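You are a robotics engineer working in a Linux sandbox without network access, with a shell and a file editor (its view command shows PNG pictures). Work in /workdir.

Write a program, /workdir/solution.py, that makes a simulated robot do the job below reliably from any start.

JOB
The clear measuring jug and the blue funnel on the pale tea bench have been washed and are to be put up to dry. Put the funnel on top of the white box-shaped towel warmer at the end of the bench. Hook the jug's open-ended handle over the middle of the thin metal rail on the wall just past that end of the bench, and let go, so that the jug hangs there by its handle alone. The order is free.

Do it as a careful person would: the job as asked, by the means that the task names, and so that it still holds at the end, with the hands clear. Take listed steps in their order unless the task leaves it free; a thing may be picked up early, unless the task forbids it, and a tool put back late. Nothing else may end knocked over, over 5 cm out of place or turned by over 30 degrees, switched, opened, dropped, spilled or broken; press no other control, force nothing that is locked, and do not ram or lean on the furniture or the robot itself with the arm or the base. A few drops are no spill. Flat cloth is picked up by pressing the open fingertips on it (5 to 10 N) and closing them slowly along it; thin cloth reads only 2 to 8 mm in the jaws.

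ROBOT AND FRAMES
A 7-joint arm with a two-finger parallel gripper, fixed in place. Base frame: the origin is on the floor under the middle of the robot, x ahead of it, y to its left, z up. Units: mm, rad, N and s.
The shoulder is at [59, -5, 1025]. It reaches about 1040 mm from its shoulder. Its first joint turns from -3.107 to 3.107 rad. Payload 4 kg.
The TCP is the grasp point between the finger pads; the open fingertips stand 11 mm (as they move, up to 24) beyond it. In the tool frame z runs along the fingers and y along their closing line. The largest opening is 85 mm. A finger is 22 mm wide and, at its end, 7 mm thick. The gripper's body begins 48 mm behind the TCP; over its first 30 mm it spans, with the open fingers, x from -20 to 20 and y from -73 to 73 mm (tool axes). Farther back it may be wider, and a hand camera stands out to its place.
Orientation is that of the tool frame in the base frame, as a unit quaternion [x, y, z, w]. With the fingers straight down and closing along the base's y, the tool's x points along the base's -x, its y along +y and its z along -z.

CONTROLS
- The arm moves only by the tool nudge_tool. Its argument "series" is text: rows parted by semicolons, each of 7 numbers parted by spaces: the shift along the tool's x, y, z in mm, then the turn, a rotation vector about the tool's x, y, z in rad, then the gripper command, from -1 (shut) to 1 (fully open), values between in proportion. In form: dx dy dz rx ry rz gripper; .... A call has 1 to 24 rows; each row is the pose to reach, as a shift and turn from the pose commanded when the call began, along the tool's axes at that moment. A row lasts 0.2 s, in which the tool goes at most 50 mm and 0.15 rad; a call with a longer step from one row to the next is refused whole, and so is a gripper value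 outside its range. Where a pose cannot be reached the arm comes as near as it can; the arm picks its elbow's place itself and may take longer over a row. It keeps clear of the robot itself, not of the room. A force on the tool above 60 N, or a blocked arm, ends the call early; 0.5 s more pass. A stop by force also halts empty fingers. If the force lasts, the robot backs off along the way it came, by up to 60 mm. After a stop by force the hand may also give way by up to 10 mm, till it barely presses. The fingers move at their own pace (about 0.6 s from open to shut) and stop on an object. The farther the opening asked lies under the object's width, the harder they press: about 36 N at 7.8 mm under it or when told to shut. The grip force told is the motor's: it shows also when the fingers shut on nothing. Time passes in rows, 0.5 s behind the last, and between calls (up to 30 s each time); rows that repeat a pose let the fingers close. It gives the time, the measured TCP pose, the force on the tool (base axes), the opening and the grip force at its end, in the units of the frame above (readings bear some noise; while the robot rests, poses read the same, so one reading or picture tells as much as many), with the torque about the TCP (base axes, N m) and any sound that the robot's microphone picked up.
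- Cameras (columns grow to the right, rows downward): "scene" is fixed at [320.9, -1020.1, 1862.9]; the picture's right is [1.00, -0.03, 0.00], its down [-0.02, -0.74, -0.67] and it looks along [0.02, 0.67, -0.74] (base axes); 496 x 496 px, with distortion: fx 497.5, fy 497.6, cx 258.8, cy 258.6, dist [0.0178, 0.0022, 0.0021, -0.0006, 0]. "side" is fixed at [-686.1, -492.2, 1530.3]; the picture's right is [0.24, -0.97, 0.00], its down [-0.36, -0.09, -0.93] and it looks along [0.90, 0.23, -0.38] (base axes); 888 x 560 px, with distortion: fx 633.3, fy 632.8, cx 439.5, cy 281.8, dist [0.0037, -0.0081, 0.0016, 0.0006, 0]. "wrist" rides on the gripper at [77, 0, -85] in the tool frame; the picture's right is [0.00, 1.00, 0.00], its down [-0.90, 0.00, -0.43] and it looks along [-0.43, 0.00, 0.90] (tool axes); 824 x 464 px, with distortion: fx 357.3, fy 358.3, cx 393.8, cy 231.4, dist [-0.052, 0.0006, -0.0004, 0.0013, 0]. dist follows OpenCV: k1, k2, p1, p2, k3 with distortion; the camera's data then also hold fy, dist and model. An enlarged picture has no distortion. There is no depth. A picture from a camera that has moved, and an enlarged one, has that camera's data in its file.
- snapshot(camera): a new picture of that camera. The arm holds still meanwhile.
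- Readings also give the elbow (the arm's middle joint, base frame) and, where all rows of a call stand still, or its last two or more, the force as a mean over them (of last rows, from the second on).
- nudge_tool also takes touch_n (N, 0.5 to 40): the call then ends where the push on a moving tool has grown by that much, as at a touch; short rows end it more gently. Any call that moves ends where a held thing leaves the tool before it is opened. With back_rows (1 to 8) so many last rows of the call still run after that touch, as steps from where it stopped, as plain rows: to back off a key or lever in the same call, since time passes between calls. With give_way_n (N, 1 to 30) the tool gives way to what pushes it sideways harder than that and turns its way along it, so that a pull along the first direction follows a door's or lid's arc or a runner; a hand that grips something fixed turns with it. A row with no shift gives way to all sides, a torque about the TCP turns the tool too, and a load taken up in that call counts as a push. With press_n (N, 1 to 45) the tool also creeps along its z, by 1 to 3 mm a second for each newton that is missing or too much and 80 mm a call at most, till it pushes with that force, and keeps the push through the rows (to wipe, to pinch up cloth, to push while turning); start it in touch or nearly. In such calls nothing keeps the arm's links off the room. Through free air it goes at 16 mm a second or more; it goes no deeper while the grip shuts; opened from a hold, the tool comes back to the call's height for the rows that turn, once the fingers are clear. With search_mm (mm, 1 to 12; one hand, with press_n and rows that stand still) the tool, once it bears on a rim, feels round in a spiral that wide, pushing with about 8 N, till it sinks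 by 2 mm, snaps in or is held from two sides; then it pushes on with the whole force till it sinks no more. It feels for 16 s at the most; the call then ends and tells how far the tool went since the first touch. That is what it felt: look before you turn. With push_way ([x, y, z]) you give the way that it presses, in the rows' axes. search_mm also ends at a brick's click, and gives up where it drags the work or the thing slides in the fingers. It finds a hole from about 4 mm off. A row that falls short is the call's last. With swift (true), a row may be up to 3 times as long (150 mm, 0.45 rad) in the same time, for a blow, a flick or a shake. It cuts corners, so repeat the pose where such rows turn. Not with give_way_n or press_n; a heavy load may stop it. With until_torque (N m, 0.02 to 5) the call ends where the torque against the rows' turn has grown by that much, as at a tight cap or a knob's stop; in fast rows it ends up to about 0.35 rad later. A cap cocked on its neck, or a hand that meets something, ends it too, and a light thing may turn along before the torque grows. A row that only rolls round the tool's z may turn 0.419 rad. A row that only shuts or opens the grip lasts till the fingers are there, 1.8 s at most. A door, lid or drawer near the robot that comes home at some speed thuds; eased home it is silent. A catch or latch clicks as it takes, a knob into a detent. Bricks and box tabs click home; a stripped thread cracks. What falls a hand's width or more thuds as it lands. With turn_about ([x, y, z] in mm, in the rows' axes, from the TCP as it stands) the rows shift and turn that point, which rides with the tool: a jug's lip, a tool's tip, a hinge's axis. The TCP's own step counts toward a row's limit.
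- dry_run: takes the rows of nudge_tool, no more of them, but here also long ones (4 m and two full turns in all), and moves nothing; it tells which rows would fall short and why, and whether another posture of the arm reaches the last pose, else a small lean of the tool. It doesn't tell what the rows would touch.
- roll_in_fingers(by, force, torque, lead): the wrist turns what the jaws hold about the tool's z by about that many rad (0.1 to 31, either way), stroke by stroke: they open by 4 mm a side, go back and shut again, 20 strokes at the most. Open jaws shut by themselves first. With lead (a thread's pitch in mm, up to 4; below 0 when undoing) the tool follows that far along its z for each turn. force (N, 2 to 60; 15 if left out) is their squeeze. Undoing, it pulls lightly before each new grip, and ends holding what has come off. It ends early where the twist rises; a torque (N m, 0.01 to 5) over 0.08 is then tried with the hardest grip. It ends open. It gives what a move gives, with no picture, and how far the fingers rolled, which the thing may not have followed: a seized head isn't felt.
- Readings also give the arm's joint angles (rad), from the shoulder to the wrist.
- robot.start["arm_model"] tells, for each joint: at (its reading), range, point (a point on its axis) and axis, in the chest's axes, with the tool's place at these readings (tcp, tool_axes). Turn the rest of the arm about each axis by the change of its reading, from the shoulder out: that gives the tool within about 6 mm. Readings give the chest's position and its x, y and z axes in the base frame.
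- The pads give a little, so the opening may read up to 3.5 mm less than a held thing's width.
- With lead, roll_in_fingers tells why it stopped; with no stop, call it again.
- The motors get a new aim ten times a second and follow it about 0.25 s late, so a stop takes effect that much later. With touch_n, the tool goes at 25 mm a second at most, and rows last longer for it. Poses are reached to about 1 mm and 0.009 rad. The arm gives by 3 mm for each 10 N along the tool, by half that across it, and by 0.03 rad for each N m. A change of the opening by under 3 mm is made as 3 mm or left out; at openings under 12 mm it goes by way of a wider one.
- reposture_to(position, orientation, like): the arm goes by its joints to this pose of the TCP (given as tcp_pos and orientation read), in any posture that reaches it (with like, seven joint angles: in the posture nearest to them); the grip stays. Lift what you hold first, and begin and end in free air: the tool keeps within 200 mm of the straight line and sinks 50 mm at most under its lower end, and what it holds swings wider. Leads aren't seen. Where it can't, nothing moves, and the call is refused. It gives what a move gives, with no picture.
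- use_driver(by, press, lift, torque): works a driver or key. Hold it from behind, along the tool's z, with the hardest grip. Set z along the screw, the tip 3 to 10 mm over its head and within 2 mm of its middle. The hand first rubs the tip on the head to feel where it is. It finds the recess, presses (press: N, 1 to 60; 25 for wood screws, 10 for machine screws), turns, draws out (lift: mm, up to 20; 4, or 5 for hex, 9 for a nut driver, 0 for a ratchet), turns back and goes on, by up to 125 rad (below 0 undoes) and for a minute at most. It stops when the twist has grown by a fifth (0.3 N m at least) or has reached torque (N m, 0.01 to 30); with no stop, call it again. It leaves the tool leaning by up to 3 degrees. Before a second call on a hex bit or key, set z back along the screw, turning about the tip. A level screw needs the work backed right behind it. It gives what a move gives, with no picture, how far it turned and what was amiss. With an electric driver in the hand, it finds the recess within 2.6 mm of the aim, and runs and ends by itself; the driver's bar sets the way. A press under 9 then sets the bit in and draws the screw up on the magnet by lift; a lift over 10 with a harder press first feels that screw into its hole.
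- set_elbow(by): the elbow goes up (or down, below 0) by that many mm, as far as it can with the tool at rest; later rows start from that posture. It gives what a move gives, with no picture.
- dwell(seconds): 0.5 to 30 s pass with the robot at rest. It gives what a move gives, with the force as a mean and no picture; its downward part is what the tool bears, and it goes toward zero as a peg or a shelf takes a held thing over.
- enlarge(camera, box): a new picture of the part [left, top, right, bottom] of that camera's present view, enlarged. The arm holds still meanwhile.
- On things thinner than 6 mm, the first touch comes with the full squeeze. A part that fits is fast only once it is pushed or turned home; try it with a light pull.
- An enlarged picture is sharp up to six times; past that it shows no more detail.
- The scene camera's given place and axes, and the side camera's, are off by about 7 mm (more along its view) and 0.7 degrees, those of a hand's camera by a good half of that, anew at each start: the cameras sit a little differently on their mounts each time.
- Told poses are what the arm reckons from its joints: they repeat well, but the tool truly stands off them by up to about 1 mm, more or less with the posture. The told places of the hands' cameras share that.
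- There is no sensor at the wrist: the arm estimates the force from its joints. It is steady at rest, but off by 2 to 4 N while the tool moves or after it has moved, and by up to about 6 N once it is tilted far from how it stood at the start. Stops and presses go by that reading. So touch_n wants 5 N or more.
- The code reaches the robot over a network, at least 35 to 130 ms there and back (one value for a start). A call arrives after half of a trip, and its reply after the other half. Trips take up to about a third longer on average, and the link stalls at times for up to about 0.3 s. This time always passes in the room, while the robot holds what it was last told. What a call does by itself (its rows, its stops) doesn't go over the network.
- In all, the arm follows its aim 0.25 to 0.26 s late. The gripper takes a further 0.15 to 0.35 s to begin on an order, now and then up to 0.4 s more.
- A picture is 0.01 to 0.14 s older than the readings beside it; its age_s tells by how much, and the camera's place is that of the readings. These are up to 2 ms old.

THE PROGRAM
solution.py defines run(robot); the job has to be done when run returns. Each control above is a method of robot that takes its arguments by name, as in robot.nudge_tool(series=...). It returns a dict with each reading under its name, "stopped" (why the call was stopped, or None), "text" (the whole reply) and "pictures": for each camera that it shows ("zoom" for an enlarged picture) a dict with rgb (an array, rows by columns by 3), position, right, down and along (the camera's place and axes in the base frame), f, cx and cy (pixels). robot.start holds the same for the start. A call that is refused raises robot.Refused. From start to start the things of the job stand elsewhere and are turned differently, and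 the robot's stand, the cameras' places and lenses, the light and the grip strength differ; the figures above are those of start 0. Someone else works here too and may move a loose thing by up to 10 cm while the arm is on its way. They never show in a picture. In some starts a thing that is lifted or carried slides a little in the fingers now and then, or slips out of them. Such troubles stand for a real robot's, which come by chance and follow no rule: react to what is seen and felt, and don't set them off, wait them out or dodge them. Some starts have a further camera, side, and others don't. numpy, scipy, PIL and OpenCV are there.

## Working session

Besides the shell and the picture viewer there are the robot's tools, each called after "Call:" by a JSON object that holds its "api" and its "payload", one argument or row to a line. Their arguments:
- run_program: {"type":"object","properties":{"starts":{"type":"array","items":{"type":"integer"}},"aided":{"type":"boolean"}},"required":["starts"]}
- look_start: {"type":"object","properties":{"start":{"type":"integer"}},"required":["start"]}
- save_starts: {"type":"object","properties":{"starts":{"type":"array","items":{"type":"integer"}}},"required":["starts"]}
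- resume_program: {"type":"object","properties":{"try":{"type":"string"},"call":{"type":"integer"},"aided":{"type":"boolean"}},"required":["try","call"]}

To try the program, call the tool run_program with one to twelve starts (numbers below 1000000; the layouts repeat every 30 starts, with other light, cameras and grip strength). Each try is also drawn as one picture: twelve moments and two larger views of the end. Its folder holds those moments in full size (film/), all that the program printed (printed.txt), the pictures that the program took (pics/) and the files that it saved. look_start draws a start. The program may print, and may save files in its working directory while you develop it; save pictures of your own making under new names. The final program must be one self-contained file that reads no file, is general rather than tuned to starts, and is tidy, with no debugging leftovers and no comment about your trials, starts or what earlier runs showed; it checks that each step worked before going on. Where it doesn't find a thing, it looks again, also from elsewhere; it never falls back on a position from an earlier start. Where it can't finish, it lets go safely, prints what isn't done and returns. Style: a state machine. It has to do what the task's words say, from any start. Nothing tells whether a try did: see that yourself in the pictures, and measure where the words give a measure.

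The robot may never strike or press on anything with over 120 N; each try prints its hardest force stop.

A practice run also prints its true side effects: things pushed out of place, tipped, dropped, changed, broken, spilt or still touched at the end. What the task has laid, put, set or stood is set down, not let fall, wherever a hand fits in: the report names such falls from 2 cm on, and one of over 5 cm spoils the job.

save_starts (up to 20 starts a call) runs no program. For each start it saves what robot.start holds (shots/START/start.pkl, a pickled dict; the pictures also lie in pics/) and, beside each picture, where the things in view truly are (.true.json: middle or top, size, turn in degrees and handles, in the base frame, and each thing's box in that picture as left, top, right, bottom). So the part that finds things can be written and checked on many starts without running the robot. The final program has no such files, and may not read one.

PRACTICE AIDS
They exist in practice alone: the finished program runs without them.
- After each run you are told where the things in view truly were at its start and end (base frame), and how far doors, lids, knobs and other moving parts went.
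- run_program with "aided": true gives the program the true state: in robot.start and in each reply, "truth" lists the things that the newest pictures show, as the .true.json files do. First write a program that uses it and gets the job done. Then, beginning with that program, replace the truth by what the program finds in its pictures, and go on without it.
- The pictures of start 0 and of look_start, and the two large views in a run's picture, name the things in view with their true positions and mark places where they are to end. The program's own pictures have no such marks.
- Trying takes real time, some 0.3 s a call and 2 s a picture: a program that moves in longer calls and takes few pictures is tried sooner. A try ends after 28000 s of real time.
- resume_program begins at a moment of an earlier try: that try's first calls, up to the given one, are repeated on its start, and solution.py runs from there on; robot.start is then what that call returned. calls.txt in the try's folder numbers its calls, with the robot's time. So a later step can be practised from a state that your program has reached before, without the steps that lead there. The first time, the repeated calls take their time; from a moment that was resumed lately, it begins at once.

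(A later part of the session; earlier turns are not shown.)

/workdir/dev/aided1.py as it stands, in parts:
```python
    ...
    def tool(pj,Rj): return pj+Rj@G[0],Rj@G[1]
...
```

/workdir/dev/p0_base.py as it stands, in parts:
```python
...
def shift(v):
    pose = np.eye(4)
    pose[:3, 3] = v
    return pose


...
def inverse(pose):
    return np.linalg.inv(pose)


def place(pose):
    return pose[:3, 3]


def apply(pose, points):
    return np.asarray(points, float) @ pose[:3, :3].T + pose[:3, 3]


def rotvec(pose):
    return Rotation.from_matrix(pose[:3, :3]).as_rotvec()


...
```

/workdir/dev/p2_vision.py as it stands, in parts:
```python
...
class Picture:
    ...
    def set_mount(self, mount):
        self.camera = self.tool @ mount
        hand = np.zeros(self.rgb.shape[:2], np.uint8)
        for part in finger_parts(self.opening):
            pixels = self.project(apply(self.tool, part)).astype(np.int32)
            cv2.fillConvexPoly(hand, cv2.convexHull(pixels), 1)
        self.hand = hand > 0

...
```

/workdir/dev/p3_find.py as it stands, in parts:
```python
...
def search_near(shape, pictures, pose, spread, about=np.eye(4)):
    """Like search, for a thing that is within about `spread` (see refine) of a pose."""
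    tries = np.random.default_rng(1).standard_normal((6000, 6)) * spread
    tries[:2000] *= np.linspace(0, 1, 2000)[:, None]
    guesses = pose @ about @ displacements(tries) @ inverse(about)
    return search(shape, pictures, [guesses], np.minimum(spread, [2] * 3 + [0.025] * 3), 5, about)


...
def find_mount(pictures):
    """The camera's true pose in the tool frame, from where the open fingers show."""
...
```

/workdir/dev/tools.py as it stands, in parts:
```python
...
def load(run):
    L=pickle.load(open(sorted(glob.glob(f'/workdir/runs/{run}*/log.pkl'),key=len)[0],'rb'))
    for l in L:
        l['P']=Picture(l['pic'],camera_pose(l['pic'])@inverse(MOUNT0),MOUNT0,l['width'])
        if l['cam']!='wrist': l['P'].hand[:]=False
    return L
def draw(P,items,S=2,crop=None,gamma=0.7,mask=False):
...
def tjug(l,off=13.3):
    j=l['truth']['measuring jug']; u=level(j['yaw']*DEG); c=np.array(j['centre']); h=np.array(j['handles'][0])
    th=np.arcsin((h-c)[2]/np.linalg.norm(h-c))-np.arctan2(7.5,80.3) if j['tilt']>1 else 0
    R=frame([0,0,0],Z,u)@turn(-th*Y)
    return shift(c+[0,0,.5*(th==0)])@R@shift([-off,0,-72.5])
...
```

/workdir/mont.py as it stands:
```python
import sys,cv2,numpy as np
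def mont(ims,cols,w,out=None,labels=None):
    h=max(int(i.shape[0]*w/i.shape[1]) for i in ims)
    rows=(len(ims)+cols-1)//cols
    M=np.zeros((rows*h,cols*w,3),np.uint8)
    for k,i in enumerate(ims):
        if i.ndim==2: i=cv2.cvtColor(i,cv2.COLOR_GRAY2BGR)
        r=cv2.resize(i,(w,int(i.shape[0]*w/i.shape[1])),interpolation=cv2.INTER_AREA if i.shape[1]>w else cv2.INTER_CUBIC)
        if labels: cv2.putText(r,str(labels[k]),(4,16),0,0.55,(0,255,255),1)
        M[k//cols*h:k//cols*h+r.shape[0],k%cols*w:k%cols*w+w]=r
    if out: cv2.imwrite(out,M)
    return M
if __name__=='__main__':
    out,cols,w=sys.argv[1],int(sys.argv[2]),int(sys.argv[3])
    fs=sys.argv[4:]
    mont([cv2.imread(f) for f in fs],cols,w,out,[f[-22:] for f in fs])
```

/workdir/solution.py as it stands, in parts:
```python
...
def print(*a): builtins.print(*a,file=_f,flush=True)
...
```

```bash
cd /workdir; cat dev/p2_vision.py dev/p3_find.py
```

```text
# -------------------------------------------------------------------- vision

MOUNT = frame((76.7, 0, -85), (-0.43, 0, 0.903), Y)   # the wrist camera in the tool frame
EDGE_WAYS = 12      # edge directions told apart
UNSEEN = 0.12       # match counted for an outline point that a picture can't show


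def edge_kernels():
    v, u = np.mgrid[-7:8, -7:8]
    for angle in np.arange(EDGE_WAYS) * np.pi / EDGE_WAYS:
        along = u * np.cos(angle) + v * np.sin(angle)
        across = v * np.cos(angle) - u * np.sin(angle)
        kernel = across * np.exp(-across ** 2 / 2 - along ** 2 / 12.5)
        yield (2 * kernel / np.abs(kernel).sum()).astype(np.float32)


def camera_pose(shot):
    return frame(shot["position"], shot["along"], np.asarray(shot["right"]))


class Picture:
    """A distortion-free wrist picture, with the poses of the camera and the tool."""

    def __init__(self, shot, tool, mount, opening):
        self.rgb = np.asarray(shot["rgb"])
        self.focal, self.middle = shot["f"], np.array([shot["cx"], shot["cy"]])
        self.tool, self.opening = tool, opening
        self.edge_maps = {}
        self.set_mount(mount)

    def set_mount(self, mount):
        self.camera = self.tool @ mount
        hand = np.zeros(self.rgb.shape[:2], np.uint8)
        for part in finger_parts(self.opening):
            pixels = self.project(apply(self.tool, part)).astype(np.int32)
            cv2.fillConvexPoly(hand, cv2.convexHull(pixels), 1)
        self.hand = hand > 0

    def from_tool(self):
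        """This picture with the tool frame as its world, and the camera where it is meant to be."""
        view = copy.copy(self)
        view.tool, view.camera = np.eye(4), MOUNT
        return view

    def project(self, points):
        local = apply(inverse(self.camera), points)
        return self.middle + self.focal * local[..., :2] / np.maximum(local[..., 2:], 1.0)

    def edges(self, slack):
        """For each direction, how clearly (0 to 1) an edge runs within slack pixels.

        Contrast counts relative to its neighbourhood, so that the faint outline
        of a clear thing weighs as much as a bold one and soft shadows drop out.
        """
        if not self.edge_maps:
            grey = self.rgb.astype(np.float32).mean(axis=2)
            slopes = np.array([np.abs(cv2.filter2D(grey, -1, k)) for k in edge_kernels()])
            around = cv2.GaussianBlur(slopes.max(axis=0), (0, 0), 4) + 0.15
            clear = np.clip((slopes / around - 1) / 1.2, 0, 1)
            self.edge_maps[0] = (255 * clear).astype(np.uint8)
        if slack not in self.edge_maps:
            spread = [cv2.GaussianBlur(m.astype(np.float32), (0, 0), slack) * np.hypot(1, slack)
                      for m in self.edge_maps[0]]
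            self.edge_maps[slack] = np.minimum(spread, 255).astype(np.uint8)
        return self.edge_maps[slack]

    def match(self, shape, poses, slack):
        """How well the shape's outline meets edges, for each of some neighbouring poses."""
        eye = poses[0, :3, :3].T @ (place(self.camera) - poses[:, :3, 3].mean(axis=0))
        points, tangents, weights = np.split(shape(eye).T.astype(np.float32), [3, 6])
        seen_from = (inverse(self.camera) @ poses).astype(np.float32)
        x, y, z = (seen_from[:, :3, :3] @ points + seen_from[:, :3, 3:]).swapaxes(0, 1)
        dx, dy, dz = (seen_from[:, :3, :3] @ tangents).swapaxes(0, 1)
        depth = np.maximum(z, 1)
        way = np.rint(np.arctan2(dy * z - y * dz, dx * z - x * dz) * (EDGE_WAYS / np.pi))
        u = np.rint(float(self.middle[0]) + self.focal * x / depth).astype(int)
        v = np.rint(float(self.middle[1]) + self.focal * y / depth).astype(int)
        rows, columns = self.hand.shape
        seen = (z > 20) & (u >= 0) & (u < columns) & (v >= 0) & (v < rows)
        u, v = u * seen, v * seen
        if shape is not finger_shape:
            seen &= ~self.hand[v, u]
        found = self.edges(slack)[way.astype(int) % EDGE_WAYS, v, u] / 255
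        return np.where(seen, found, UNSEEN) @ weights[0] / weights.clip(0).sum()


def match(shape, pictures, poses, slack):
    poses = np.reshape(poses, (-1, 4, 4))
    return np.mean([picture.match(shape, poses, slack) for picture in pictures], axis=0)


def refine(shape, pictures, pose, spread, slacks=(4, 2, 1), about=np.eye(4)):
    """Climb from a pose to the best match nearby; gives that pose and its match.

    spread holds the expected errors, three shifts and three turns, in the frame
    `about` (relative to the shape). A zero holds that freedom fixed.
    """
    random = np.random.default_rng(0)
    best, scatter = np.zeros(6), np.eye(6)
    for slack in np.repeat(slacks, 6):
        tries = best + random.standard_normal((160, 6)) @ np.linalg.cholesky(scatter).T
        tries[0] = best
        poses = pose @ about @ displacements(tries * spread) @ inverse(about)
        scores = match(shape, pictures, poses, slack)
        top = np.argsort(0.001 * (tries ** 2).sum(axis=1) - scores)[:20]
        steps = tries[top] - best
        scatter = 0.4 * scatter + 0.6 * steps.T @ steps / len(top) + 1e-4 * np.eye(6)
        best = tries[top[:8]].mean(axis=0)
    return poses[top[0]], scores[top[0]]


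def search(shape, pictures, groups, spread, keep=4, about=np.eye(4)):
    """The best pose and its match, refined from the best few of many guesses.

    The guesses come in groups of neighbours that show much the same outline.
    """
    groups = [np.array(group) for group in groups]
    scores = np.concatenate([match(shape, pictures, group, 4) for group in groups])
    guesses = np.concatenate(groups)
    found = []
    for _ in range(keep):
        guess = guesses[scores.argmax()]
        found.append(refine(shape, pictures, guess, spread, about=about))
        scores[np.abs((guesses - guess) * (80, 80, 80, 1)).max(axis=(1, 2)) < 3 * max(spread)] = -1
    return max(found, key=lambda result: result[1])


def search_near(shape, pictures, pose, spread, about=np.eye(4)):
    """Like search, for a thing that is within about `spread` (see refine) of a pose."""
    tries = np.random.default_rng(1).standard_normal((6000, 6)) * spread
    tries[:2000] *= np.linspace(0, 1, 2000)[:, None]
    guesses = pose @ about @ displacements(tries) @ inverse(about)
    return search(shape, pictures, [guesses], np.minimum(spread, [2] * 3 + [0.025] * 3), 5, about)


def grid(xs, ys, zs, pose=np.eye(4)):
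    """Copies of a pose, shifted to every point of a grid."""
    offsets = corners(xs, ys, zs)
    return displacements(np.c_[offsets, 0 * offsets]) @ pose


def find_mount(pictures):
    """The camera's true pose in the tool frame, from where the open fingers show."""
    views = [picture.from_tool() for picture in pictures]
    steps = np.arange(-12, 13, 1.5)
    guesses = grid(steps, steps, steps)
    guess = guesses[match(finger_shape, views, guesses, 2).argmax()]
    hand, score = refine(finger_shape, views, guess, [1.5] * 3 + [0.004] * 3, (2, 1, 0, 0), MOUNT)
    return inverse(hand) @ MOUNT, score


def find_rail(pictures):
    """Look for a level bar across the space ahead of the robot, then for its ends."""
    heights = np.arange(850, 1250, 6)
    groups = [grid(np.arange(x, x + 60, 6), [0], heights[k:k + 12], turn(yaw * Z))
              for x in range(480, 840, 60) for k in range(0, len(heights), 12)
              for yaw in np.arange(-6, 7, 3) * DEG]
    bar, _ = search(bar_shape, pictures, groups, (3, 0, 3, 0, 0, 0.02))
    along = bar @ grid([0], np.arange(-400, 400, 3), [0])
    return search(rail_shape, pictures, np.array_split(along, 10), (2, 4, 2, 0, 0, 0.005))


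def find_warmer(pictures, wall):
    """Look for the warmer's box, square to the wall, on the robot's right."""
    heights, square = np.arange(1060, 1221, 10), turn(bearing(wall) * Z)
    groups = [grid([x], np.arange(-850, -300, 10), heights, square) for x in range(300, 750, 8)]
    return search(warmer_shape, pictures, groups, (5, 5, 5, 0, 0, 0.01), keep=6)


def standing_guesses(bench, step, yaws):
    """Upright poses all over the bench in front of the warmer, in groups."""
    block = np.arange(0, 96, step)
    return [bench @ grid(x + block, y + block, [0], turn(yaw * Z))
            for x in (-390, -294) for y in range(-320, 220, 96) for yaw in yaws]


def find_jug(pictures, bench):
    groups = standing_guesses(bench, 8, np.arange(0, 360, 10) * DEG)
    return search(jug_shape, pictures, groups, (4, 4, 1, 0, 0, 0.1), keep=8)


def find_funnel(pictures, bench):
    return search(funnel_shape, pictures, standing_guesses(bench, 4, [0]), (3, 3, 1, 0, 0, 0))
```

```bash
cd /workdir; cat dev/lib1.py dev/aided1.py; cat dev/tools.py dev/t4.py
```

```text
import numpy as np, cv2, pickle
from scipy.spatial.transform import Rotation as Rot
UP=np.array([0,0,1.])
def unit(v):
    v=np.asarray(v,float); return v/np.linalg.norm(v)
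def wrap(a): return (a+np.pi)%(2*np.pi)-np.pi
def level(a): return np.array([np.cos(a),np.sin(a),0.])
def rot(v): return Rot.from_rotvec(v).as_matrix()
def frame(z,x):
    z=unit(z); x=np.asarray(x,float); x=unit(x-z*(x@z)); return np.column_stack([x,np.cross(z,x),z])
CAM=np.array([76.7,0,-85]); CAMT=np.arcsin(0.43)
SH=np.array([59.,-5,1025])
def view_pose(eye,target,up):
    C=frame(np.asarray(target,float)-eye,up)
    R=C@rot([0,CAMT,0])
    return np.asarray(eye,float)-R@CAM,R
def coords(p,R):
    ax=np.cross(-UP,R[:,2]); s=np.linalg.norm(ax)
    tilt=ax/s*np.arctan2(s,-R[2,2]) if s>1e-9 else np.zeros(3)
    x=rot(-tilt)@R[:,0]
    w=p-310*R[:,2]-SH
    az=np.arctan2(w[1],w[0])
    return np.r_[p,tilt[:2],az+wrap(np.arctan2(x[1],x[0])-az)]
def pose(c): return c[:3],rot([c[3],c[4],0])@frame(-UP,level(c[5]))
class Arm:
    def __init__(s,robot):
        s.r=robot; s.take(robot.start); s.g=1.0; s.log=[]
    def take(s,rep):
        s.last=rep; s.p=np.array(rep['tcp_pos'],float); s.R=Rot.from_quat(rep['orientation']).as_matrix()
    def truth(s): return {t['name']:t for t in s.last['truth']}
    def go(s,p,R=None,g=None,step=45,turn=0.14,**kw):
        if g is not None: s.g=g
        if R is None: R=s.R
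        p=np.asarray(p,float)
        a=coords(s.p,s.R); b=coords(p,R)
        w=s.p-310*s.R[:,2]-SH; az=np.arctan2(w[1],w[0]); j7=s.last['joint angles'][6]
        k=round((az+j7-a[5])/(2*np.pi))
        if k and abs(wrap(b[5]-a[5]))<0.3: b[5]=a[5]+wrap(b[5]-a[5])+2*np.pi*k
        elif abs(wrap(b[5]-a[5]))<0.05: b[5]=a[5]+wrap(b[5]-a[5])
        a[5]+=2*np.pi*k
        d=b-a
        n=max(1,int(np.ceil(max(np.linalg.norm(d[:3])/step,(np.linalg.norm(d[3:5])+abs(d[5]))/turn))))
        P=[pose(a+d*k/n) for k in range(1,n+1)]
        for i in range(0,n,24):
            rows=[np.r_[s.R.T@(q-s.p),Rot.from_matrix(s.R.T@Q).as_rotvec(),s.g] for q,Q in P[i:i+24]][:24]
            rep=s.r.nudge_tool(series=';'.join(' '.join('%.4f'%v for v in r) for r in rows),**kw)
            s.take(rep)
            if rep['stopped']: break
        print('go',np.round(p,1),'->',s.p,'rot err',np.linalg.norm(Rot.from_matrix(s.R.T@R).as_rotvec()).round(3),rep['stopped'],rep['joint angles'],rep['contact_force'],rep['grip_width'])
        return rep
    def grip(s,g,n=3):
        s.g=g; rep=s.r.nudge_tool(series=';'.join(['0 0 0 0 0 0 %.3f'%g]*n)); s.take(rep); print(rep['text']); return rep
    def look(s,tag,box=(0,0,824,464),cam='wrist'):
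        r=s.r.enlarge(camera=cam,box=list(box)); z=r['pictures']['zoom']
        s.log.append(dict(tag=tag,cam=cam,pic=z,p=s.p.copy(),R=s.R.copy(),width=s.last['grip_width'],truth={t['name']:t for t in r.get('truth',[])}))
        return z
    def far(s,tag,cam,P,half):
        pic=s.r.start['pictures'].get(cam)
        if pic is None: return
        d=np.asarray(P,float)-pic['position']; z=d@pic['along']
        u,v,h=pic['cx']+pic['f']*d@pic['right']/z, pic['cy']+pic['f']*d@pic['down']/z, half*pic['f']/z
        H,W=pic['rgb'].shape[:2]
        try: s.look(tag,[int(max(0,u-h)),int(max(0,v-h)),int(min(W,u+h)),int(min(H,v+h))],cam)
        except s.r.Refused as e: print(e)
    def save(s): pickle.dump(s.log,open('log.pkl','wb'))
class Kin:
    def __init__(s,start):
        m=start['arm_model']; o=np.array(start['chest position'])
        s.at=np.array(m['at']); s.pt=np.array(m['point'])+o; s.ax=np.array([unit(a) for a in m['axis']]); s.rng=np.array(m['range'])
        s.tcp=np.array(m['tcp'])+o; s.R=np.array(m['tool_axes']).T
    def fk(s,q):
        R=np.eye(3); t=np.zeros(3); P=[];A=[]
        for p,a,r in zip(s.pt,s.ax,rot(s.ax*(q-s.at)[:,None])):
            P.append(R@p+t);A.append(R@a); t=t+R@(p-r@p); R=R@r
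        return R@s.tcp+t,R@s.R,np.array(P),np.array(A)
    def ik(s,p,R):
        w=p-310*R[:,2]-SH; az=np.arctan2(w[1],w[0]); c=coords(p,R)
        q=np.array([az,0.2,0,1.5,0,1.2,wrap(c[5]-az)]); fr=[0,1,3,4,5,6]
        for _ in range(60):
            t,Q,P,A=s.fk(q); e=np.r_[(p-t)/300,Rot.from_matrix(R@Q.T).as_rotvec()]
            if np.linalg.norm(e)<1e-3: break
            J=np.c_[np.cross(A,t-P)/300,A].T[:,fr]
            d=np.linalg.solve(J.T@J+1e-3*np.eye(6),J.T@e); q[fr]+=d/max(1,np.abs(d).max()/0.4)
        return wrap(q),np.linalg.norm(e)
def travel(s,p,R):
    p=np.asarray(p,float)
    if not hasattr(s,'kin'): s.kin=Kin(s.r.start)
    q,e=s.kin.ik(p,R); t0=s.last['clock']
    try: rep=s.r.reposture_to(position=p.tolist(),orientation=Rot.from_matrix(R).as_quat().tolist(),like=np.clip(q,*s.kin.rng.T).tolist())
    except s.r.Refused as ex:
        print('REFUSED',ex,q.round(2),e); return s.go(p,R)
    s.take(rep)
    print('travel',np.round(p,1),'->',s.p,'rot err',np.linalg.norm(Rot.from_matrix(s.R.T@R).as_rotvec()).round(3),rep['stopped'],q.round(2),round(e,3),rep['joint angles'],rep['grip_width'],'dt %.1f'%(rep['clock']-t0))
    return rep
Arm.travel=travel
def survey_pose(az,r,h,pitch):
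    d=level(np.radians(az)); eye=np.r_[SH[:2],h]+d*r; p=np.radians(pitch)
    return view_pose(eye,eye+d*np.cos(p)-UP*np.sin(p),d+0.01*UP)
def run(robot):
    a=Arm(robot)
    try: job(a)
    finally: a.save()
def job(a):
    def tj(tag):
        j=a.truth()['measuring jug']; print(tag,'JUG',j['centre'],j['yaw'],j['tilt'],j['handles'],'in tool',(a.R.T@(j['centre']-a.p)).round(0),(a.R.T@(j['handles'][0]-a.p)).round(0)); return j
    def tf(tag):
        j=a.truth()['funnel']; print(tag,'FUN',j['centre'],j['yaw'],j['tilt'],j['foot_top_z'],'in tool',(a.R.T@(j['centre']-a.p)).round(0)); return j
    T=a.truth(); rail=np.array(T['cloth rail bar']['top'])-[0,0,6]; W=np.array(T['towel warmer top']['top'])
    a.go([370,a.p[1],a.p[2]+30])
    a.travel(*survey_pose(0,340,1270,60)); a.look('rail1')
    a.travel(*survey_pose(0,410,1380,75)); a.look('rail2')
    a.travel(*survey_pose(-55,500,1460,80)); a.look('warmer')
    a.travel(*survey_pose(-80,490,1370,90)); a.look('bench')
    for k in range(3):
        j=tj('start')
        u=level(np.radians(j['yaw'])); c=np.array(j['centre'])-12.5*u; c[2]=800
        e=c+[0,0,370]; e[0]=min(e[0],W[0]-260)
        a.travel(*view_pose(e,c+[0,30,0],[0,-1,0])); a.look('top'); tj('top')
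        n=np.cross(UP,u)
        if n[0]>0: n=-n
        R=frame(-UP-0.06*n,u); g=c+58*n+UP*(145-22)
        a.go(a.p+[-30,0,130])
        a.travel(g-R[:,2]*200,R); tj('high')
        a.go(g-R[:,2]*130,R,g=0.0);  tj('pre')
        a.go(g-R[:,2]*60,R,g=0.0); a.look('hover')
        if np.linalg.norm(np.array(tj('hover')['centre'])-j['centre'])<3: break
        a.go(g-R[:,2]*200,R,g=1)
    a.go(g,R,step=15); a.look('at'); tj('at')
    a.grip(-1); tj('shut')
    a.go(g+UP*40,R,step=15);  a.look('held1'); tj('lift')
    Rj=frame(UP,u); G=(Rj.T@(g-c),Rj.T@R)
    def tool(pj,Rj): return pj+Rj@G[0],Rj@G[1]
    a.go(*tool(np.array([W[0]-330,-400,950.]),Rj)); tj('out')
    a.travel(*tool(np.array([W[0]-310,-380,1020.]),frame(UP,[0.3,-1,0]))); tj('turned')
    a.travel(*tool(np.array([320,-260,1190.]),frame(UP+0.5*level(2.36),[1,-1,0]))); tj('mid')
    def hang(th,s,off=73):
        Rj=rot([0,-np.radians(th),0]); return tool(rail-Rj@np.array([off,0,s]),Rj)
    a.travel(*hang(15,-20,170)); a.look('held3'); tj('near')
    a.go(*hang(15,-5)); a.look('held4'); a.far('h','scene',rail,160); tj('above')
    a.go(*hang(12,60),step=15); a.look('held5'); tj('half')
    a.go(*hang(10,105),step=15,touch_n=6); a.look('held6'); a.far('h','scene',rail,160); a.far('h','side',rail,160); tj('down')
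    a.go(*hang(10,130),step=3,touch_n=5); a.look('held7'); tj('touch')
    a.grip(-0.3); a.look('rel'); tj('open')
    a.go(a.p-a.R[:,2]*80,step=15); a.look('rel2'); tj('back'); a.far('h','scene',rail,160); a.far('h','side',rail,160)
    a.go(a.p+[-60,0,40],g=1); tj('away')
import pickle,cv2,numpy as np,glob,sys,time
sys.path.insert(0,'/workdir')
from mont import mont
for f in sorted(glob.glob('/workdir/dev/p[0-9]_*.py')): exec(compile(open(f).read(),f,'exec'),globals())
np.set_printoptions(suppress=True,precision=2,linewidth=160)
MOUNT0=frame([76.7,0,-85],[-0.43,0,0.903],Y)
def load(run):
    L=pickle.load(open(sorted(glob.glob(f'/workdir/runs/{run}*/log.pkl'),key=len)[0],'rb'))
    for l in L:
        l['P']=Picture(l['pic'],camera_pose(l['pic'])@inverse(MOUNT0),MOUNT0,l['width'])
        if l['cam']!='wrist': l['P'].hand[:]=False
    return L
def draw(P,items,S=2,crop=None,gamma=0.7,mask=False):
    a=np.clip((P.rgb[:,:,::-1]/255.)**gamma*255,0,255).astype(np.uint8)
    if mask: a[P.hand,2]=np.minimum(a[P.hand,2].astype(int)+60,255)
    a=cv2.resize(a,None,fx=S,fy=S,interpolation=cv2.INTER_CUBIC); allp=[]
    for k,(shape,pose) in enumerate(items):
        o=shape(apply(inverse(pose),place(P.camera))); uv=(P.project(apply(pose,o[:,:3]))+.5)*S-.5; allp.append(uv)
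        for q,w in zip(uv,o[:,6]):
            if abs(q).max()<1e4: cv2.circle(a,tuple(np.rint(q).astype(int)),1,[(0,200,0),(255,0,255),(255,0,0)][k%3] if w>0 else (0,0,255),-1)
    if crop=='auto':
        c=np.vstack(allp); lo=c.min(0)-20; hi=c.max(0)+20; m=(lo+hi)/2; h=(hi-lo).max()/2
        a=a[max(0,int(m[1]-h)):max(10,int(m[1]+h)),max(0,int(m[0]-h)):max(10,int(m[0]+h))]
    elif crop: a=a[crop[1]*S:crop[3]*S,crop[0]*S:crop[2]*S]
    return a
def calib(L,sp=(4,4,4,.005,.005,.005)):
    Ps=[]
    for l in L:
        if l['cam']=='wrist' and l['width']>84 and len(Ps)<4:
            P=Picture(l['pic'],np.eye(4),MOUNT0,85); P.edge_maps=l['P'].edge_maps; Ps.append(P)
    g=np.arange(-12,12.1,1.5); G=np.array([shift(v) for v in corners(g,g,g)])
    s=match(finger_shape,Ps,G,2)
    T,sc=refine(finger_shape,Ps,G[s.argmax()],[1.5,1.5,1.5,.004,.004,.004],(2,1,0,0),MOUNT0)
    m=inverse(T)@MOUNT0
    for l in L:
        if l['cam']=='wrist': l['P'].set_mount(m)
    return m,sc,T,Ps
def tjug(l,off=13.3):
    j=l['truth']['measuring jug']; u=level(j['yaw']*DEG); c=np.array(j['centre']); h=np.array(j['handles'][0])
    th=np.arcsin((h-c)[2]/np.linalg.norm(h-c))-np.arctan2(7.5,80.3) if j['tilt']>1 else 0
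    R=frame([0,0,0],Z,u)@turn(-th*Y)
    return shift(c+[0,0,.5*(th==0)])@R@shift([-off,0,-72.5])
def tfun(l):
    j=l['truth']['funnel']; return shift(np.array(j['centre'])-10*level(j['yaw']*DEG)-62*Z)
def twarm(l): return shift(l['truth']['towel warmer top']['top'])
def trail(l): return shift(l['truth']['cloth rail bar']['top']-6*Z)
from tools import *
runs=['006']+['008_start%d'%s for s in(1,2,3,5,6,9,10,14)]
def rep(n,res,T,t0):
    d=inverse(T)@res[0]; print('  %-8s %.2f'%(n,res[1]),place(d).round(1),(rotvec(d)/DEG).round(1),'%.1fs'%(time.time()-t0))
for r in runs:
    L=load(r); B={}
    for l in L: B.setdefault(l['tag'],l)
    Ps=[l['P'] for l in L[:4]]
    m,s=find_mount(Ps); print(r,s)
    for l in L: l['P'].set_mount(m)
    t=time.time(); R=find_rail(Ps[:2]); rep('rail',R,trail(L[0]),t)
    t=time.time(); W=find_warmer(Ps[2:],R[0][:3,0]); rep('warmer',W,twarm(L[0]),t)
    bench=W[0]@shift(-WARMER_HEIGHT*Z)
    t=time.time(); J=find_jug(Ps[3:],bench); rep('jug',J,tjug(L[0]),t)
    t=time.time(); J=find_funnel(Ps[3:],bench); rep('funnel',J,tfun(L[0]),t)
```

View /workdir/start0/pics/000_side.png

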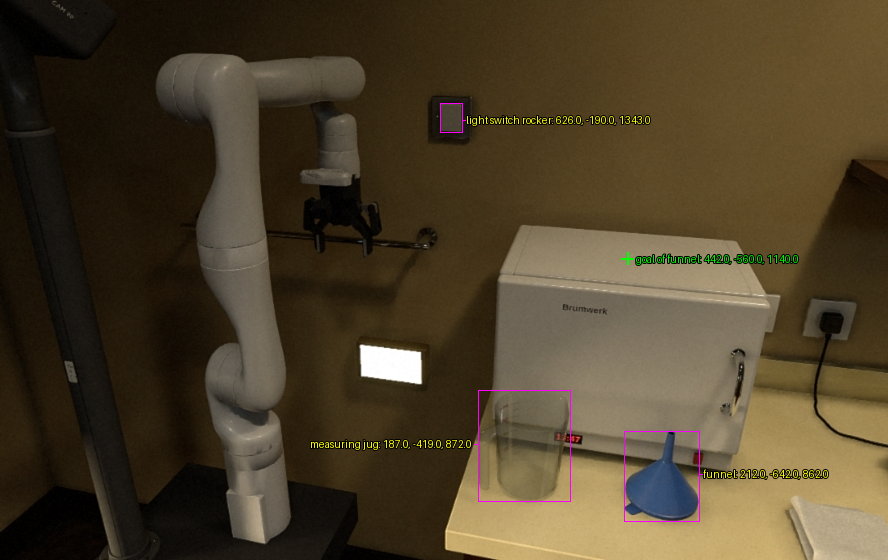

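```bash
cd /workdir; ls runs; ls runs/008_start1* | head -30; cat mont.py showlog.py summ.py; python -c "
import pickle
s=pickle.load(open('shots/0/start.pkl','rb'))
print(s.keys()); print(s['arm_model']); print(s['text'])
"; cat shots/0/pics/*scene.true.json | head -c 6000
```

```text
003_start0
004_start0
005_start0
006_start7
007_start0
008_start1
008_start10
008_start14
008_start2
008_start3
008_start5
008_start6
008_start9
runs/008_start1:
calls.txt
dbg.txt
film
film.png
log.pkl
pics
printed.txt
solution.py

runs/008_start10:
calls.txt
dbg.txt
film
film.png
log.pkl
pics
printed.txt
solution.py

runs/008_start14:
calls.txt
dbg.txt
film
film.png
log.pkl
pics
printed.txt
solution.py
import sys,cv2,numpy as np
def mont(ims,cols,w,out=None,labels=None):
    h=max(int(i.shape[0]*w/i.shape[1]) for i in ims)
    rows=(len(ims)+cols-1)//cols
    M=np.zeros((rows*h,cols*w,3),np.uint8)
    for k,i in enumerate(ims):
        if i.ndim==2: i=cv2.cvtColor(i,cv2.COLOR_GRAY2BGR)
        r=cv2.resize(i,(w,int(i.shape[0]*w/i.shape[1])),interpolation=cv2.INTER_AREA if i.shape[1]>w else cv2.INTER_CUBIC)
        if labels: cv2.putText(r,str(labels[k]),(4,16),0,0.55,(0,255,255),1)
        M[k//cols*h:k//cols*h+r.shape[0],k%cols*w:k%cols*w+w]=r
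    if out: cv2.imwrite(out,M)
    return M
if __name__=='__main__':
    out,cols,w=sys.argv[1],int(sys.argv[2]),int(sys.argv[3])
    fs=sys.argv[4:]
    mont([cv2.imread(f) for f in fs],cols,w,out,[f[-22:] for f in fs])
import sys,pickle,cv2
from mont import mont
L=pickle.load(open(sys.argv[1]+'/log.pkl','rb'))
if len(sys.argv)>2: L=[l for l in L if any(l['tag'].startswith(t) for t in sys.argv[2:])]
for l in L:
    j=l['truth'].get('measuring jug'); print(l['tag'],l['pic']['f'],l['pic']['rgb'].shape,j and (j['centre'],j['yaw'],j['tilt']))
def fit(a):
    a=a[:,:,::-1].copy(); return cv2.copyMakeBorder(a,0,0,0,max(0,int(a.shape[0]*1.5)-a.shape[1]),cv2.BORDER_CONSTANT)
mont([fit(l['pic']['rgb']) for l in L],4,480,'pics/m1.png',[l['tag'] for l in L])
import pickle,json,glob,os
import numpy as np
for s in sorted(int(os.path.basename(p)) for p in glob.glob('shots/*')):
    d=pickle.load(open(f'shots/{s}/start.pkl','rb'))
    t={x['name']:x for x in json.load(open(f'shots/{s}/pics/000_scene.true.json'))['things']}
    f=t['funnel'];j=t['measuring jug'];w=t['towel warmer top'];r=t['cloth rail bar']
    print(s,'F',f['centre'],f['size'],f['yaw'],f['tilt'],'J',j['centre'],j['size'],j['yaw'],j['handles'],'W',w['top'],w['size'],w['yaw'],'R',r['top'],r['size'],r['yaw'],d['tcp_pos'],list(d['pictures']),d['pictures']['scene']['position'], [k for k in t if k not in('funnel','measuring jug','towel warmer top','cloth rail bar','light switch rocker')])
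dict_keys(['stopped', 'text', 'clock', 'tcp_pos', 'orientation', 'contact_force', 'moment', 'grip_width', 'finger_force', 'joint angles', 'elbow', 'chest position', 'chest axes', 'pictures', 'arm_model'])
{'at': [-0.19635, 0.00105, -0.05411, 1.59139, -0.00105, 1.54933, -2.99882], 'range': [[-3.05433, 3.05433], [-2.19911, 2.19911], [-3.05433, 3.05433], [0.03491, 2.53073], [-3.05433, 3.05433], [-2.04204, 2.04204], [-3.05433, 3.05433]], 'point': [[60.0, 0.0, -128.4], [58.9, -5.3, 0.0], [57.9, -11.6, 210.4], [59.0, -5.3, 420.8], [266.2, -28.5, 416.3], [371.1, -43.4, 414.0], [371.1, -43.0, 246.5]], 'axis': [[0.0, 0.0, 1.0], [0.1952, 0.9808, 0.0], [-0.001, 0.0002, -1.0], [0.1418, 0.9899, 0.0001], [-0.9897, 0.1417, 0.0216], [0.1418, 0.9899, 0.001], [0.0001, -0.0011, 1.0]], 'slides': [False, False, False, False, False, False, False], 'tcp': [371.1, -42.9, 104.5], 'tool_axes': [[-1.0, -0.0004, 0.0001], [-0.0004, 1.0, 0.0011], [-0.0001, 0.0011, -1.0]]}
clock: 0.0
tcp_pos: [371.0, -43.0, 1129.3]
orientation: [0.0, 1.0, 0.001, 0.0]
contact_force: [0.0, 0.0, 0.0]
moment: [0.0, 0.0, 0.0]
grip_width: 85.3
finger_force: 0.1
joint angles: [-0.197, 0.002, -0.054, 1.592, -0.002, 1.55, -2.998]
elbow: [59.0, -5.1, 1446.1]
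chest position: [0.1, 0.0, 1024.8]
chest axes: [[1.0, 0.0, 0.0], [0.0, 1.0, 0.0], [0.0, 0.0, 1.0]]
{"time_s": 0.0, "things": [{"name": "funnel", "centre": [212.0, -642.0, 862.0], "size": [135.0, 115.0, 125.0], "yaw": 134.0, "tilt": 0, "foot_top_z": [800.0, 925.0], "box": [182, 441, 230, 499]}, {"name": "towel warmer top", "top": [442.0, -560.0, 1140.0], "size": [400.0, 255.0], "yaw": -90.0}, {"name": "measuring jug", "centre": [187.0, -419.0, 872.0], "size": [173.0, 120.0, 145.0], "yaw": 137.0, "tilt": 0, "foot_top_z": [800.0, 945.0], "handles": [[128.0, -365.0, 880.0]], "box": [169, 318, 229, 394]}, {"name": "cloth rail bar", "top": [574.0, 150.0, 1083.0], "size": [500.0, 18.0], "yaw": -90.0}, {"name": "light switch rocker", "centre": [626.0, -190.0, 1343.0], "handles": [[626.0, -190.0, 1323.0]], "moves": "turns", "axis": [0.0, -1.0, 0.0], "pivot": [627.0, -190.0, 1343.0], "now": 7.0, "shut_open": [-7.0, 7.0], "box": [411, 100, 422, 138]}]}
```

```bash
cd /workdir/dev; cat > t5.py <<'EOF'
from tools import *
runs=['006']+['008_start%d'%s for s in(1,2,3,5,6,9,10,14)]
ims=[];labs=[]
for r in runs:
    L=load(r); B={}
    for l in L: B[l['tag']]=l
    Ps=[l['P'] for l in L[:4]]
    m,s=find_mount(Ps); print(r,s)
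    for l in L: l['P'].set_mount(m)
    at=B['at']; J0,s=search_near(jug_shape,[at['P'],B['hover']['P']],tjug(at),(3,3,2,0,0,.03))
    print('  at',round(s,2),place(inverse(tjug(at))@J0))
    G=inverse(at['P'].tool)@J0
    for tag in('held1','held3','held4','held5','held6'):
        l=B[tag]; P=l['P']; t=time.time()
        J,s=search_near(jug_shape,[P],P.tool@G,(2,2,7,.03,.1,.12),shift([0,0,125]))
        tr=l['truth']['measuring jug']; h=np.array(tr['handles'][0])
        d=inverse(P.tool@G@shift([0,0,125]))@J@shift([0,0,125])
        print('  ',tag,'%.2f'%s,'rel',place(d).round(1),(rotvec(d)/DEG).round(1),'handle in fit',apply(inverse(J),h).round(1),'%.1fs'%(time.time()-t))
        if tag in('held1','held4'): ims.append(draw(P,[(jug_shape,J)],1)); labs.append(r+tag)
mont(ims,4,480,'/workdir/pics/m1.png',labs)
EOF
python t5.py
```

```text
006 0.8306652661064425
  at 0.41 [ 0.26 -0.27 -0.17]
   held1 0.37 rel [ 1.9  2.3 -0.4] [ 1.  -0.4  2.9] handle in fit [93.8 -3.3 78.9] 0.6s
   held3 0.31 rel [ 0.5 -0.1 -0.6] [ 1.8  0.5 -8.5] handle in fit [93.1 17.  80.4] 0.6s
   held4 0.28 rel [ 0.8  0.3 -2. ] [ 1.6 -0.8  3.6] handle in fit [93.6 -2.7 79.7] 0.6s
   held5 0.32 rel [ 0.8 -0.2 -2.1] [ 1.8 -0.8  3.4] handle in fit [94.1 -2.4 79.6] 0.7s
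   held6 0.33 rel [ 0.8 -0.5 -2.5] [ 1.6 -1.3 18. ] handle in fit [ 90.3 -25.5  79.4] 0.6s
008_start1 0.7657352941176471
  at 0.38 [-0.78  0.82  0.56]
   held1 0.34 rel [ 1.4 -1.3 -2.8] [ 1.9 -0.6  4.3] handle in fit [94.4 -3.5 80. ] 0.6s
   held3 0.39 rel [  0.9   0.6 -11.2] [ 0.5  1.2 12.8] handle in fit [96.  -3.9 77.1] 0.6s
   held4 0.30 rel [  1.5   0.5 -12.4] [ 0.4  1.2 11.6] handle in fit [95.  -1.7 79.1] 0.7sTraceback (most recent call last):
  File "/workdir/dev/t5.py", line 14, in <module>
    l=B[tag]; P=l['P']; t=time.time()
      ~^^^^^
KeyError: 'held5'
```

View /workdir/pics/m1.png

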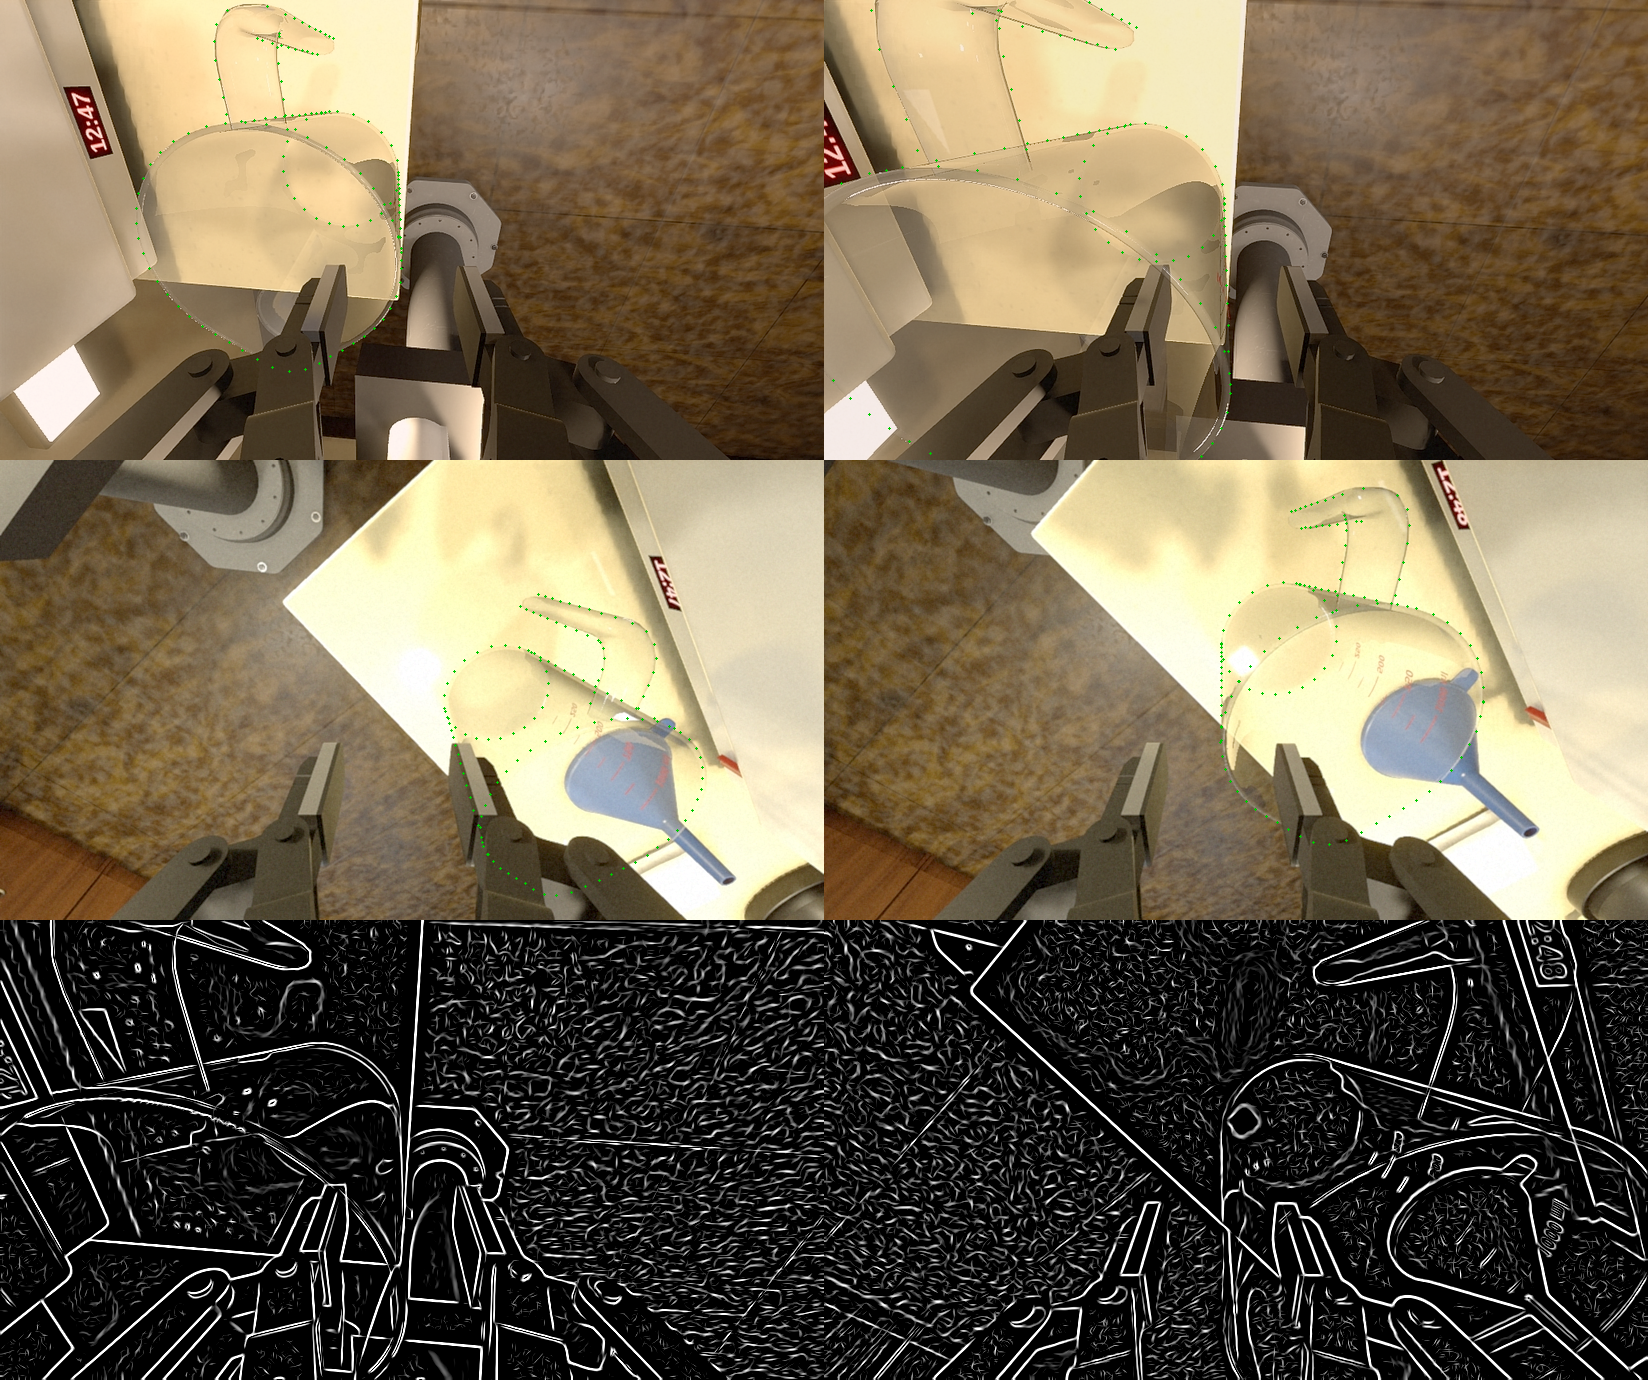

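```bash
cd /workdir/dev; sed -i "s/'held4','held5','held6'/'held4','held6'/; s/if tag in('held1','held4')/if tag in('held3','held6')/" t5.py; python t5.py
```

```text
006 0.8306652661064425
  at 0.41 [ 0.26 -0.27 -0.17]
   held1 0.37 rel [ 1.9  2.3 -0.4] [ 1.  -0.4  2.9] handle in fit [93.8 -3.3 78.9] 0.7s
   held3 0.31 rel [ 0.5 -0.1 -0.6] [ 1.8  0.5 -8.5] handle in fit [93.1 17.  80.4] 0.7s
   held4 0.28 rel [ 0.8  0.3 -2. ] [ 1.6 -0.8  3.6] handle in fit [93.6 -2.7 79.7] 0.8s
   held6 0.33 rel [ 0.8 -0.5 -2.5] [ 1.6 -1.3 18. ] handle in fit [ 90.3 -25.5  79.4] 0.7s
008_start1 0.7657352941176471
  at 0.38 [-0.78  0.82  0.56]
   held1 0.34 rel [ 1.4 -1.3 -2.8] [ 1.9 -0.6  4.3] handle in fit [94.4 -3.5 80. ] 0.7s
   held3 0.39 rel [  0.9   0.6 -11.2] [ 0.5  1.2 12.8] handle in fit [96.  -3.9 77.1] 0.6s
   held4 0.30 rel [  1.5   0.5 -12.4] [ 0.4  1.2 11.6] handle in fit [95.  -1.7 79.1] 0.7s
   held6 0.33 rel [  1.3   0.  -15.2] [ 0.6  1.2 11.9] handle in fit [95.6 -2.  78. ] 0.7s
008_start2 0.8461484593837536
  at 0.45 [-0.6  -0.33  0.09]
   held1 0.32 rel [ 2.5 -1.  -2.1] [-0.5 -0.5 -2.7] handle in fit [93.5  0.3 79.8] 0.6s
   held3 0.31 rel [ 0.9 -0.8 -6.1] [-0.6 -0.1 -9. ] handle in fit [95.6  0.8 77.9] 0.6s
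   held4 0.34 rel [  1.2  -0.2 -12.5] [ -0.9   0.3 -11.1] handle in fit [94.8  0.8 76.9] 0.6s
   held6 0.37 rel [  1.    0.  -12.7] [-0.9  0.4 -8.5] handle in fit [94.2 -3.4 77.6] 0.5s
008_start3 0.8046988795518207
  at 0.38 [-0.07 -0.52 -0.33]
   held1 0.38 rel [ 1.7  2.1 -1.5] [ 1.  -0.2  2.9] handle in fit [93.9 -0.6 80.6] 0.6s
   held3 0.31 rel [-0.8 -0.3 -1.3] [0.5 0.1 1.5] handle in fit [96.4  3.2 80.9] 0.7s
   held4 0.29 rel [1.2 2.1 0.2] [ 1.  -0.5  4.3] handle in fit [93.6 -3.2 78.5] 0.7s
   held6 0.29 rel [ 0.9  2.4 -0.4] [ 0.9 -0.8  4.5] handle in fit [94.  -3.8 77.7] 0.7s
008_start5 0.8346218487394957
  at 0.4 [-0.53  1.33  0.37]
   held1 0.33 rel [-0.8  0.3 -4.7] [ 1.4 -1.8  2.9] handle in fit [96.5 -1.8 80.5] 0.7s
   held3 0.32 rel [ 0.6  1.8 -8.7] [ 0.5  0.4 11.1] handle in fit [94.5 -2.4 77.6] 0.7s
   held4 0.28 rel [  0.8   0.8 -10.2] [ 0.6  0.3 11.9] handle in fit [94.6 -1.8 78.8] 0.7s
   held6 0.30 rel [  0.7   0.4 -17.2] [ 0.6  0.6 11.3] handle in fit [94.  -1.1 78.4] 0.8s
008_start6 0.873326330532213
  at 0.45 [-0.92  1.36  0.81]
   held1 0.40 rel [ 2.3 -3.9 -1.2] [-0.9  0.1 -2.3] handle in fit [94.1 -0.  78.3] 0.7s
   held3 0.38 rel [ 1.5 -1.9 -1.3] [-1.9 -0.2 -4.3] handle in fit [95.   2.4 78.6] 0.7s
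   held4 0.33 rel [ 1.8 -1.8 -1. ] [-2.2  0.  -4.2] handle in fit [95.6  0.9 78.6] 0.7s
   held6 0.33 rel [ 1.5 -1.7 -1.3] [-2.  -0.2 -4.1] handle in fit [94.8  1.4 78.1] 0.7s
008_start9 0.8227450980392157
  at 0.47 [-0.65 -0.75  0.74]
   held1 0.46 rel [ 2.4 -2.3 -1.3] [-0.2 -0.  -1.3] handle in fit [93.9  0.9 78.2] 0.5s
   held3 0.37 rel [ 1.1  0.6 -2.5] [-1.9 -0.6 -2.9] handle in fit [93.8  2.2 79.3] 0.6s
   held4 0.35 rel [ 1.3  0.4 -2.2] [-1.8 -0.7 -3.2] handle in fit [94.1  2.7 79. ] 0.6s
   held6 0.35 rel [ 1.   0.4 -2. ] [-1.8 -0.1 20.2] handle in fit [ 88.  -35.   78.6] 0.6s
008_start10 0.7885084033613445
  at 0.43 [-0.23  0.66 -0.65]
   held1 0.43 rel [ 1.7 -3.7 -0.6] [-0.7 -0.5 -2.3] handle in fit [94.2  0.4 78.3] 0.6s
   held3 0.38 rel [ 0.8 -1.  -3.9] [-2.   0.2 -3.2] handle in fit [93.9 -3.8 79.4] 0.7s
   held4 0.34 rel [ 0.9 -2.1 -3.5] [-1.7  0.1 -7.6] handle in fit [94.1  0.9 77.5] 0.6s
   held6 0.36 rel [ 0.3 -2.3 -8.7] [ -1.1   0.6 -10.7] handle in fit [94.7 -0.  78.3] 0.6s
008_start14 0.8197268907563027
  at 0.42 [-0.05  0.98 -0.24]
   held1 0.32 rel [ 0.7 -0.3 -0.6] [-1.8 -0.2 -3.7] handle in fit [93.9  4.2 78.7] 0.8s
   held3 0.32 rel [ 0.6 -0.2 -0.6] [-1.6 -0.3 -3.9] handle in fit [94.   4.3 79.3] 0.8s
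   held4 0.29 rel [ 0.9 -0.1 -0.5] [-1.8 -0.3 -3.4] handle in fit [94.   3.4 79.4] 0.6s
   held6 0.32 rel [ 0.6 -0.6 -0.6] [-1.5 -0.3 -3.8] handle in fit [94.4  4.5 78.4] 0.6s
```

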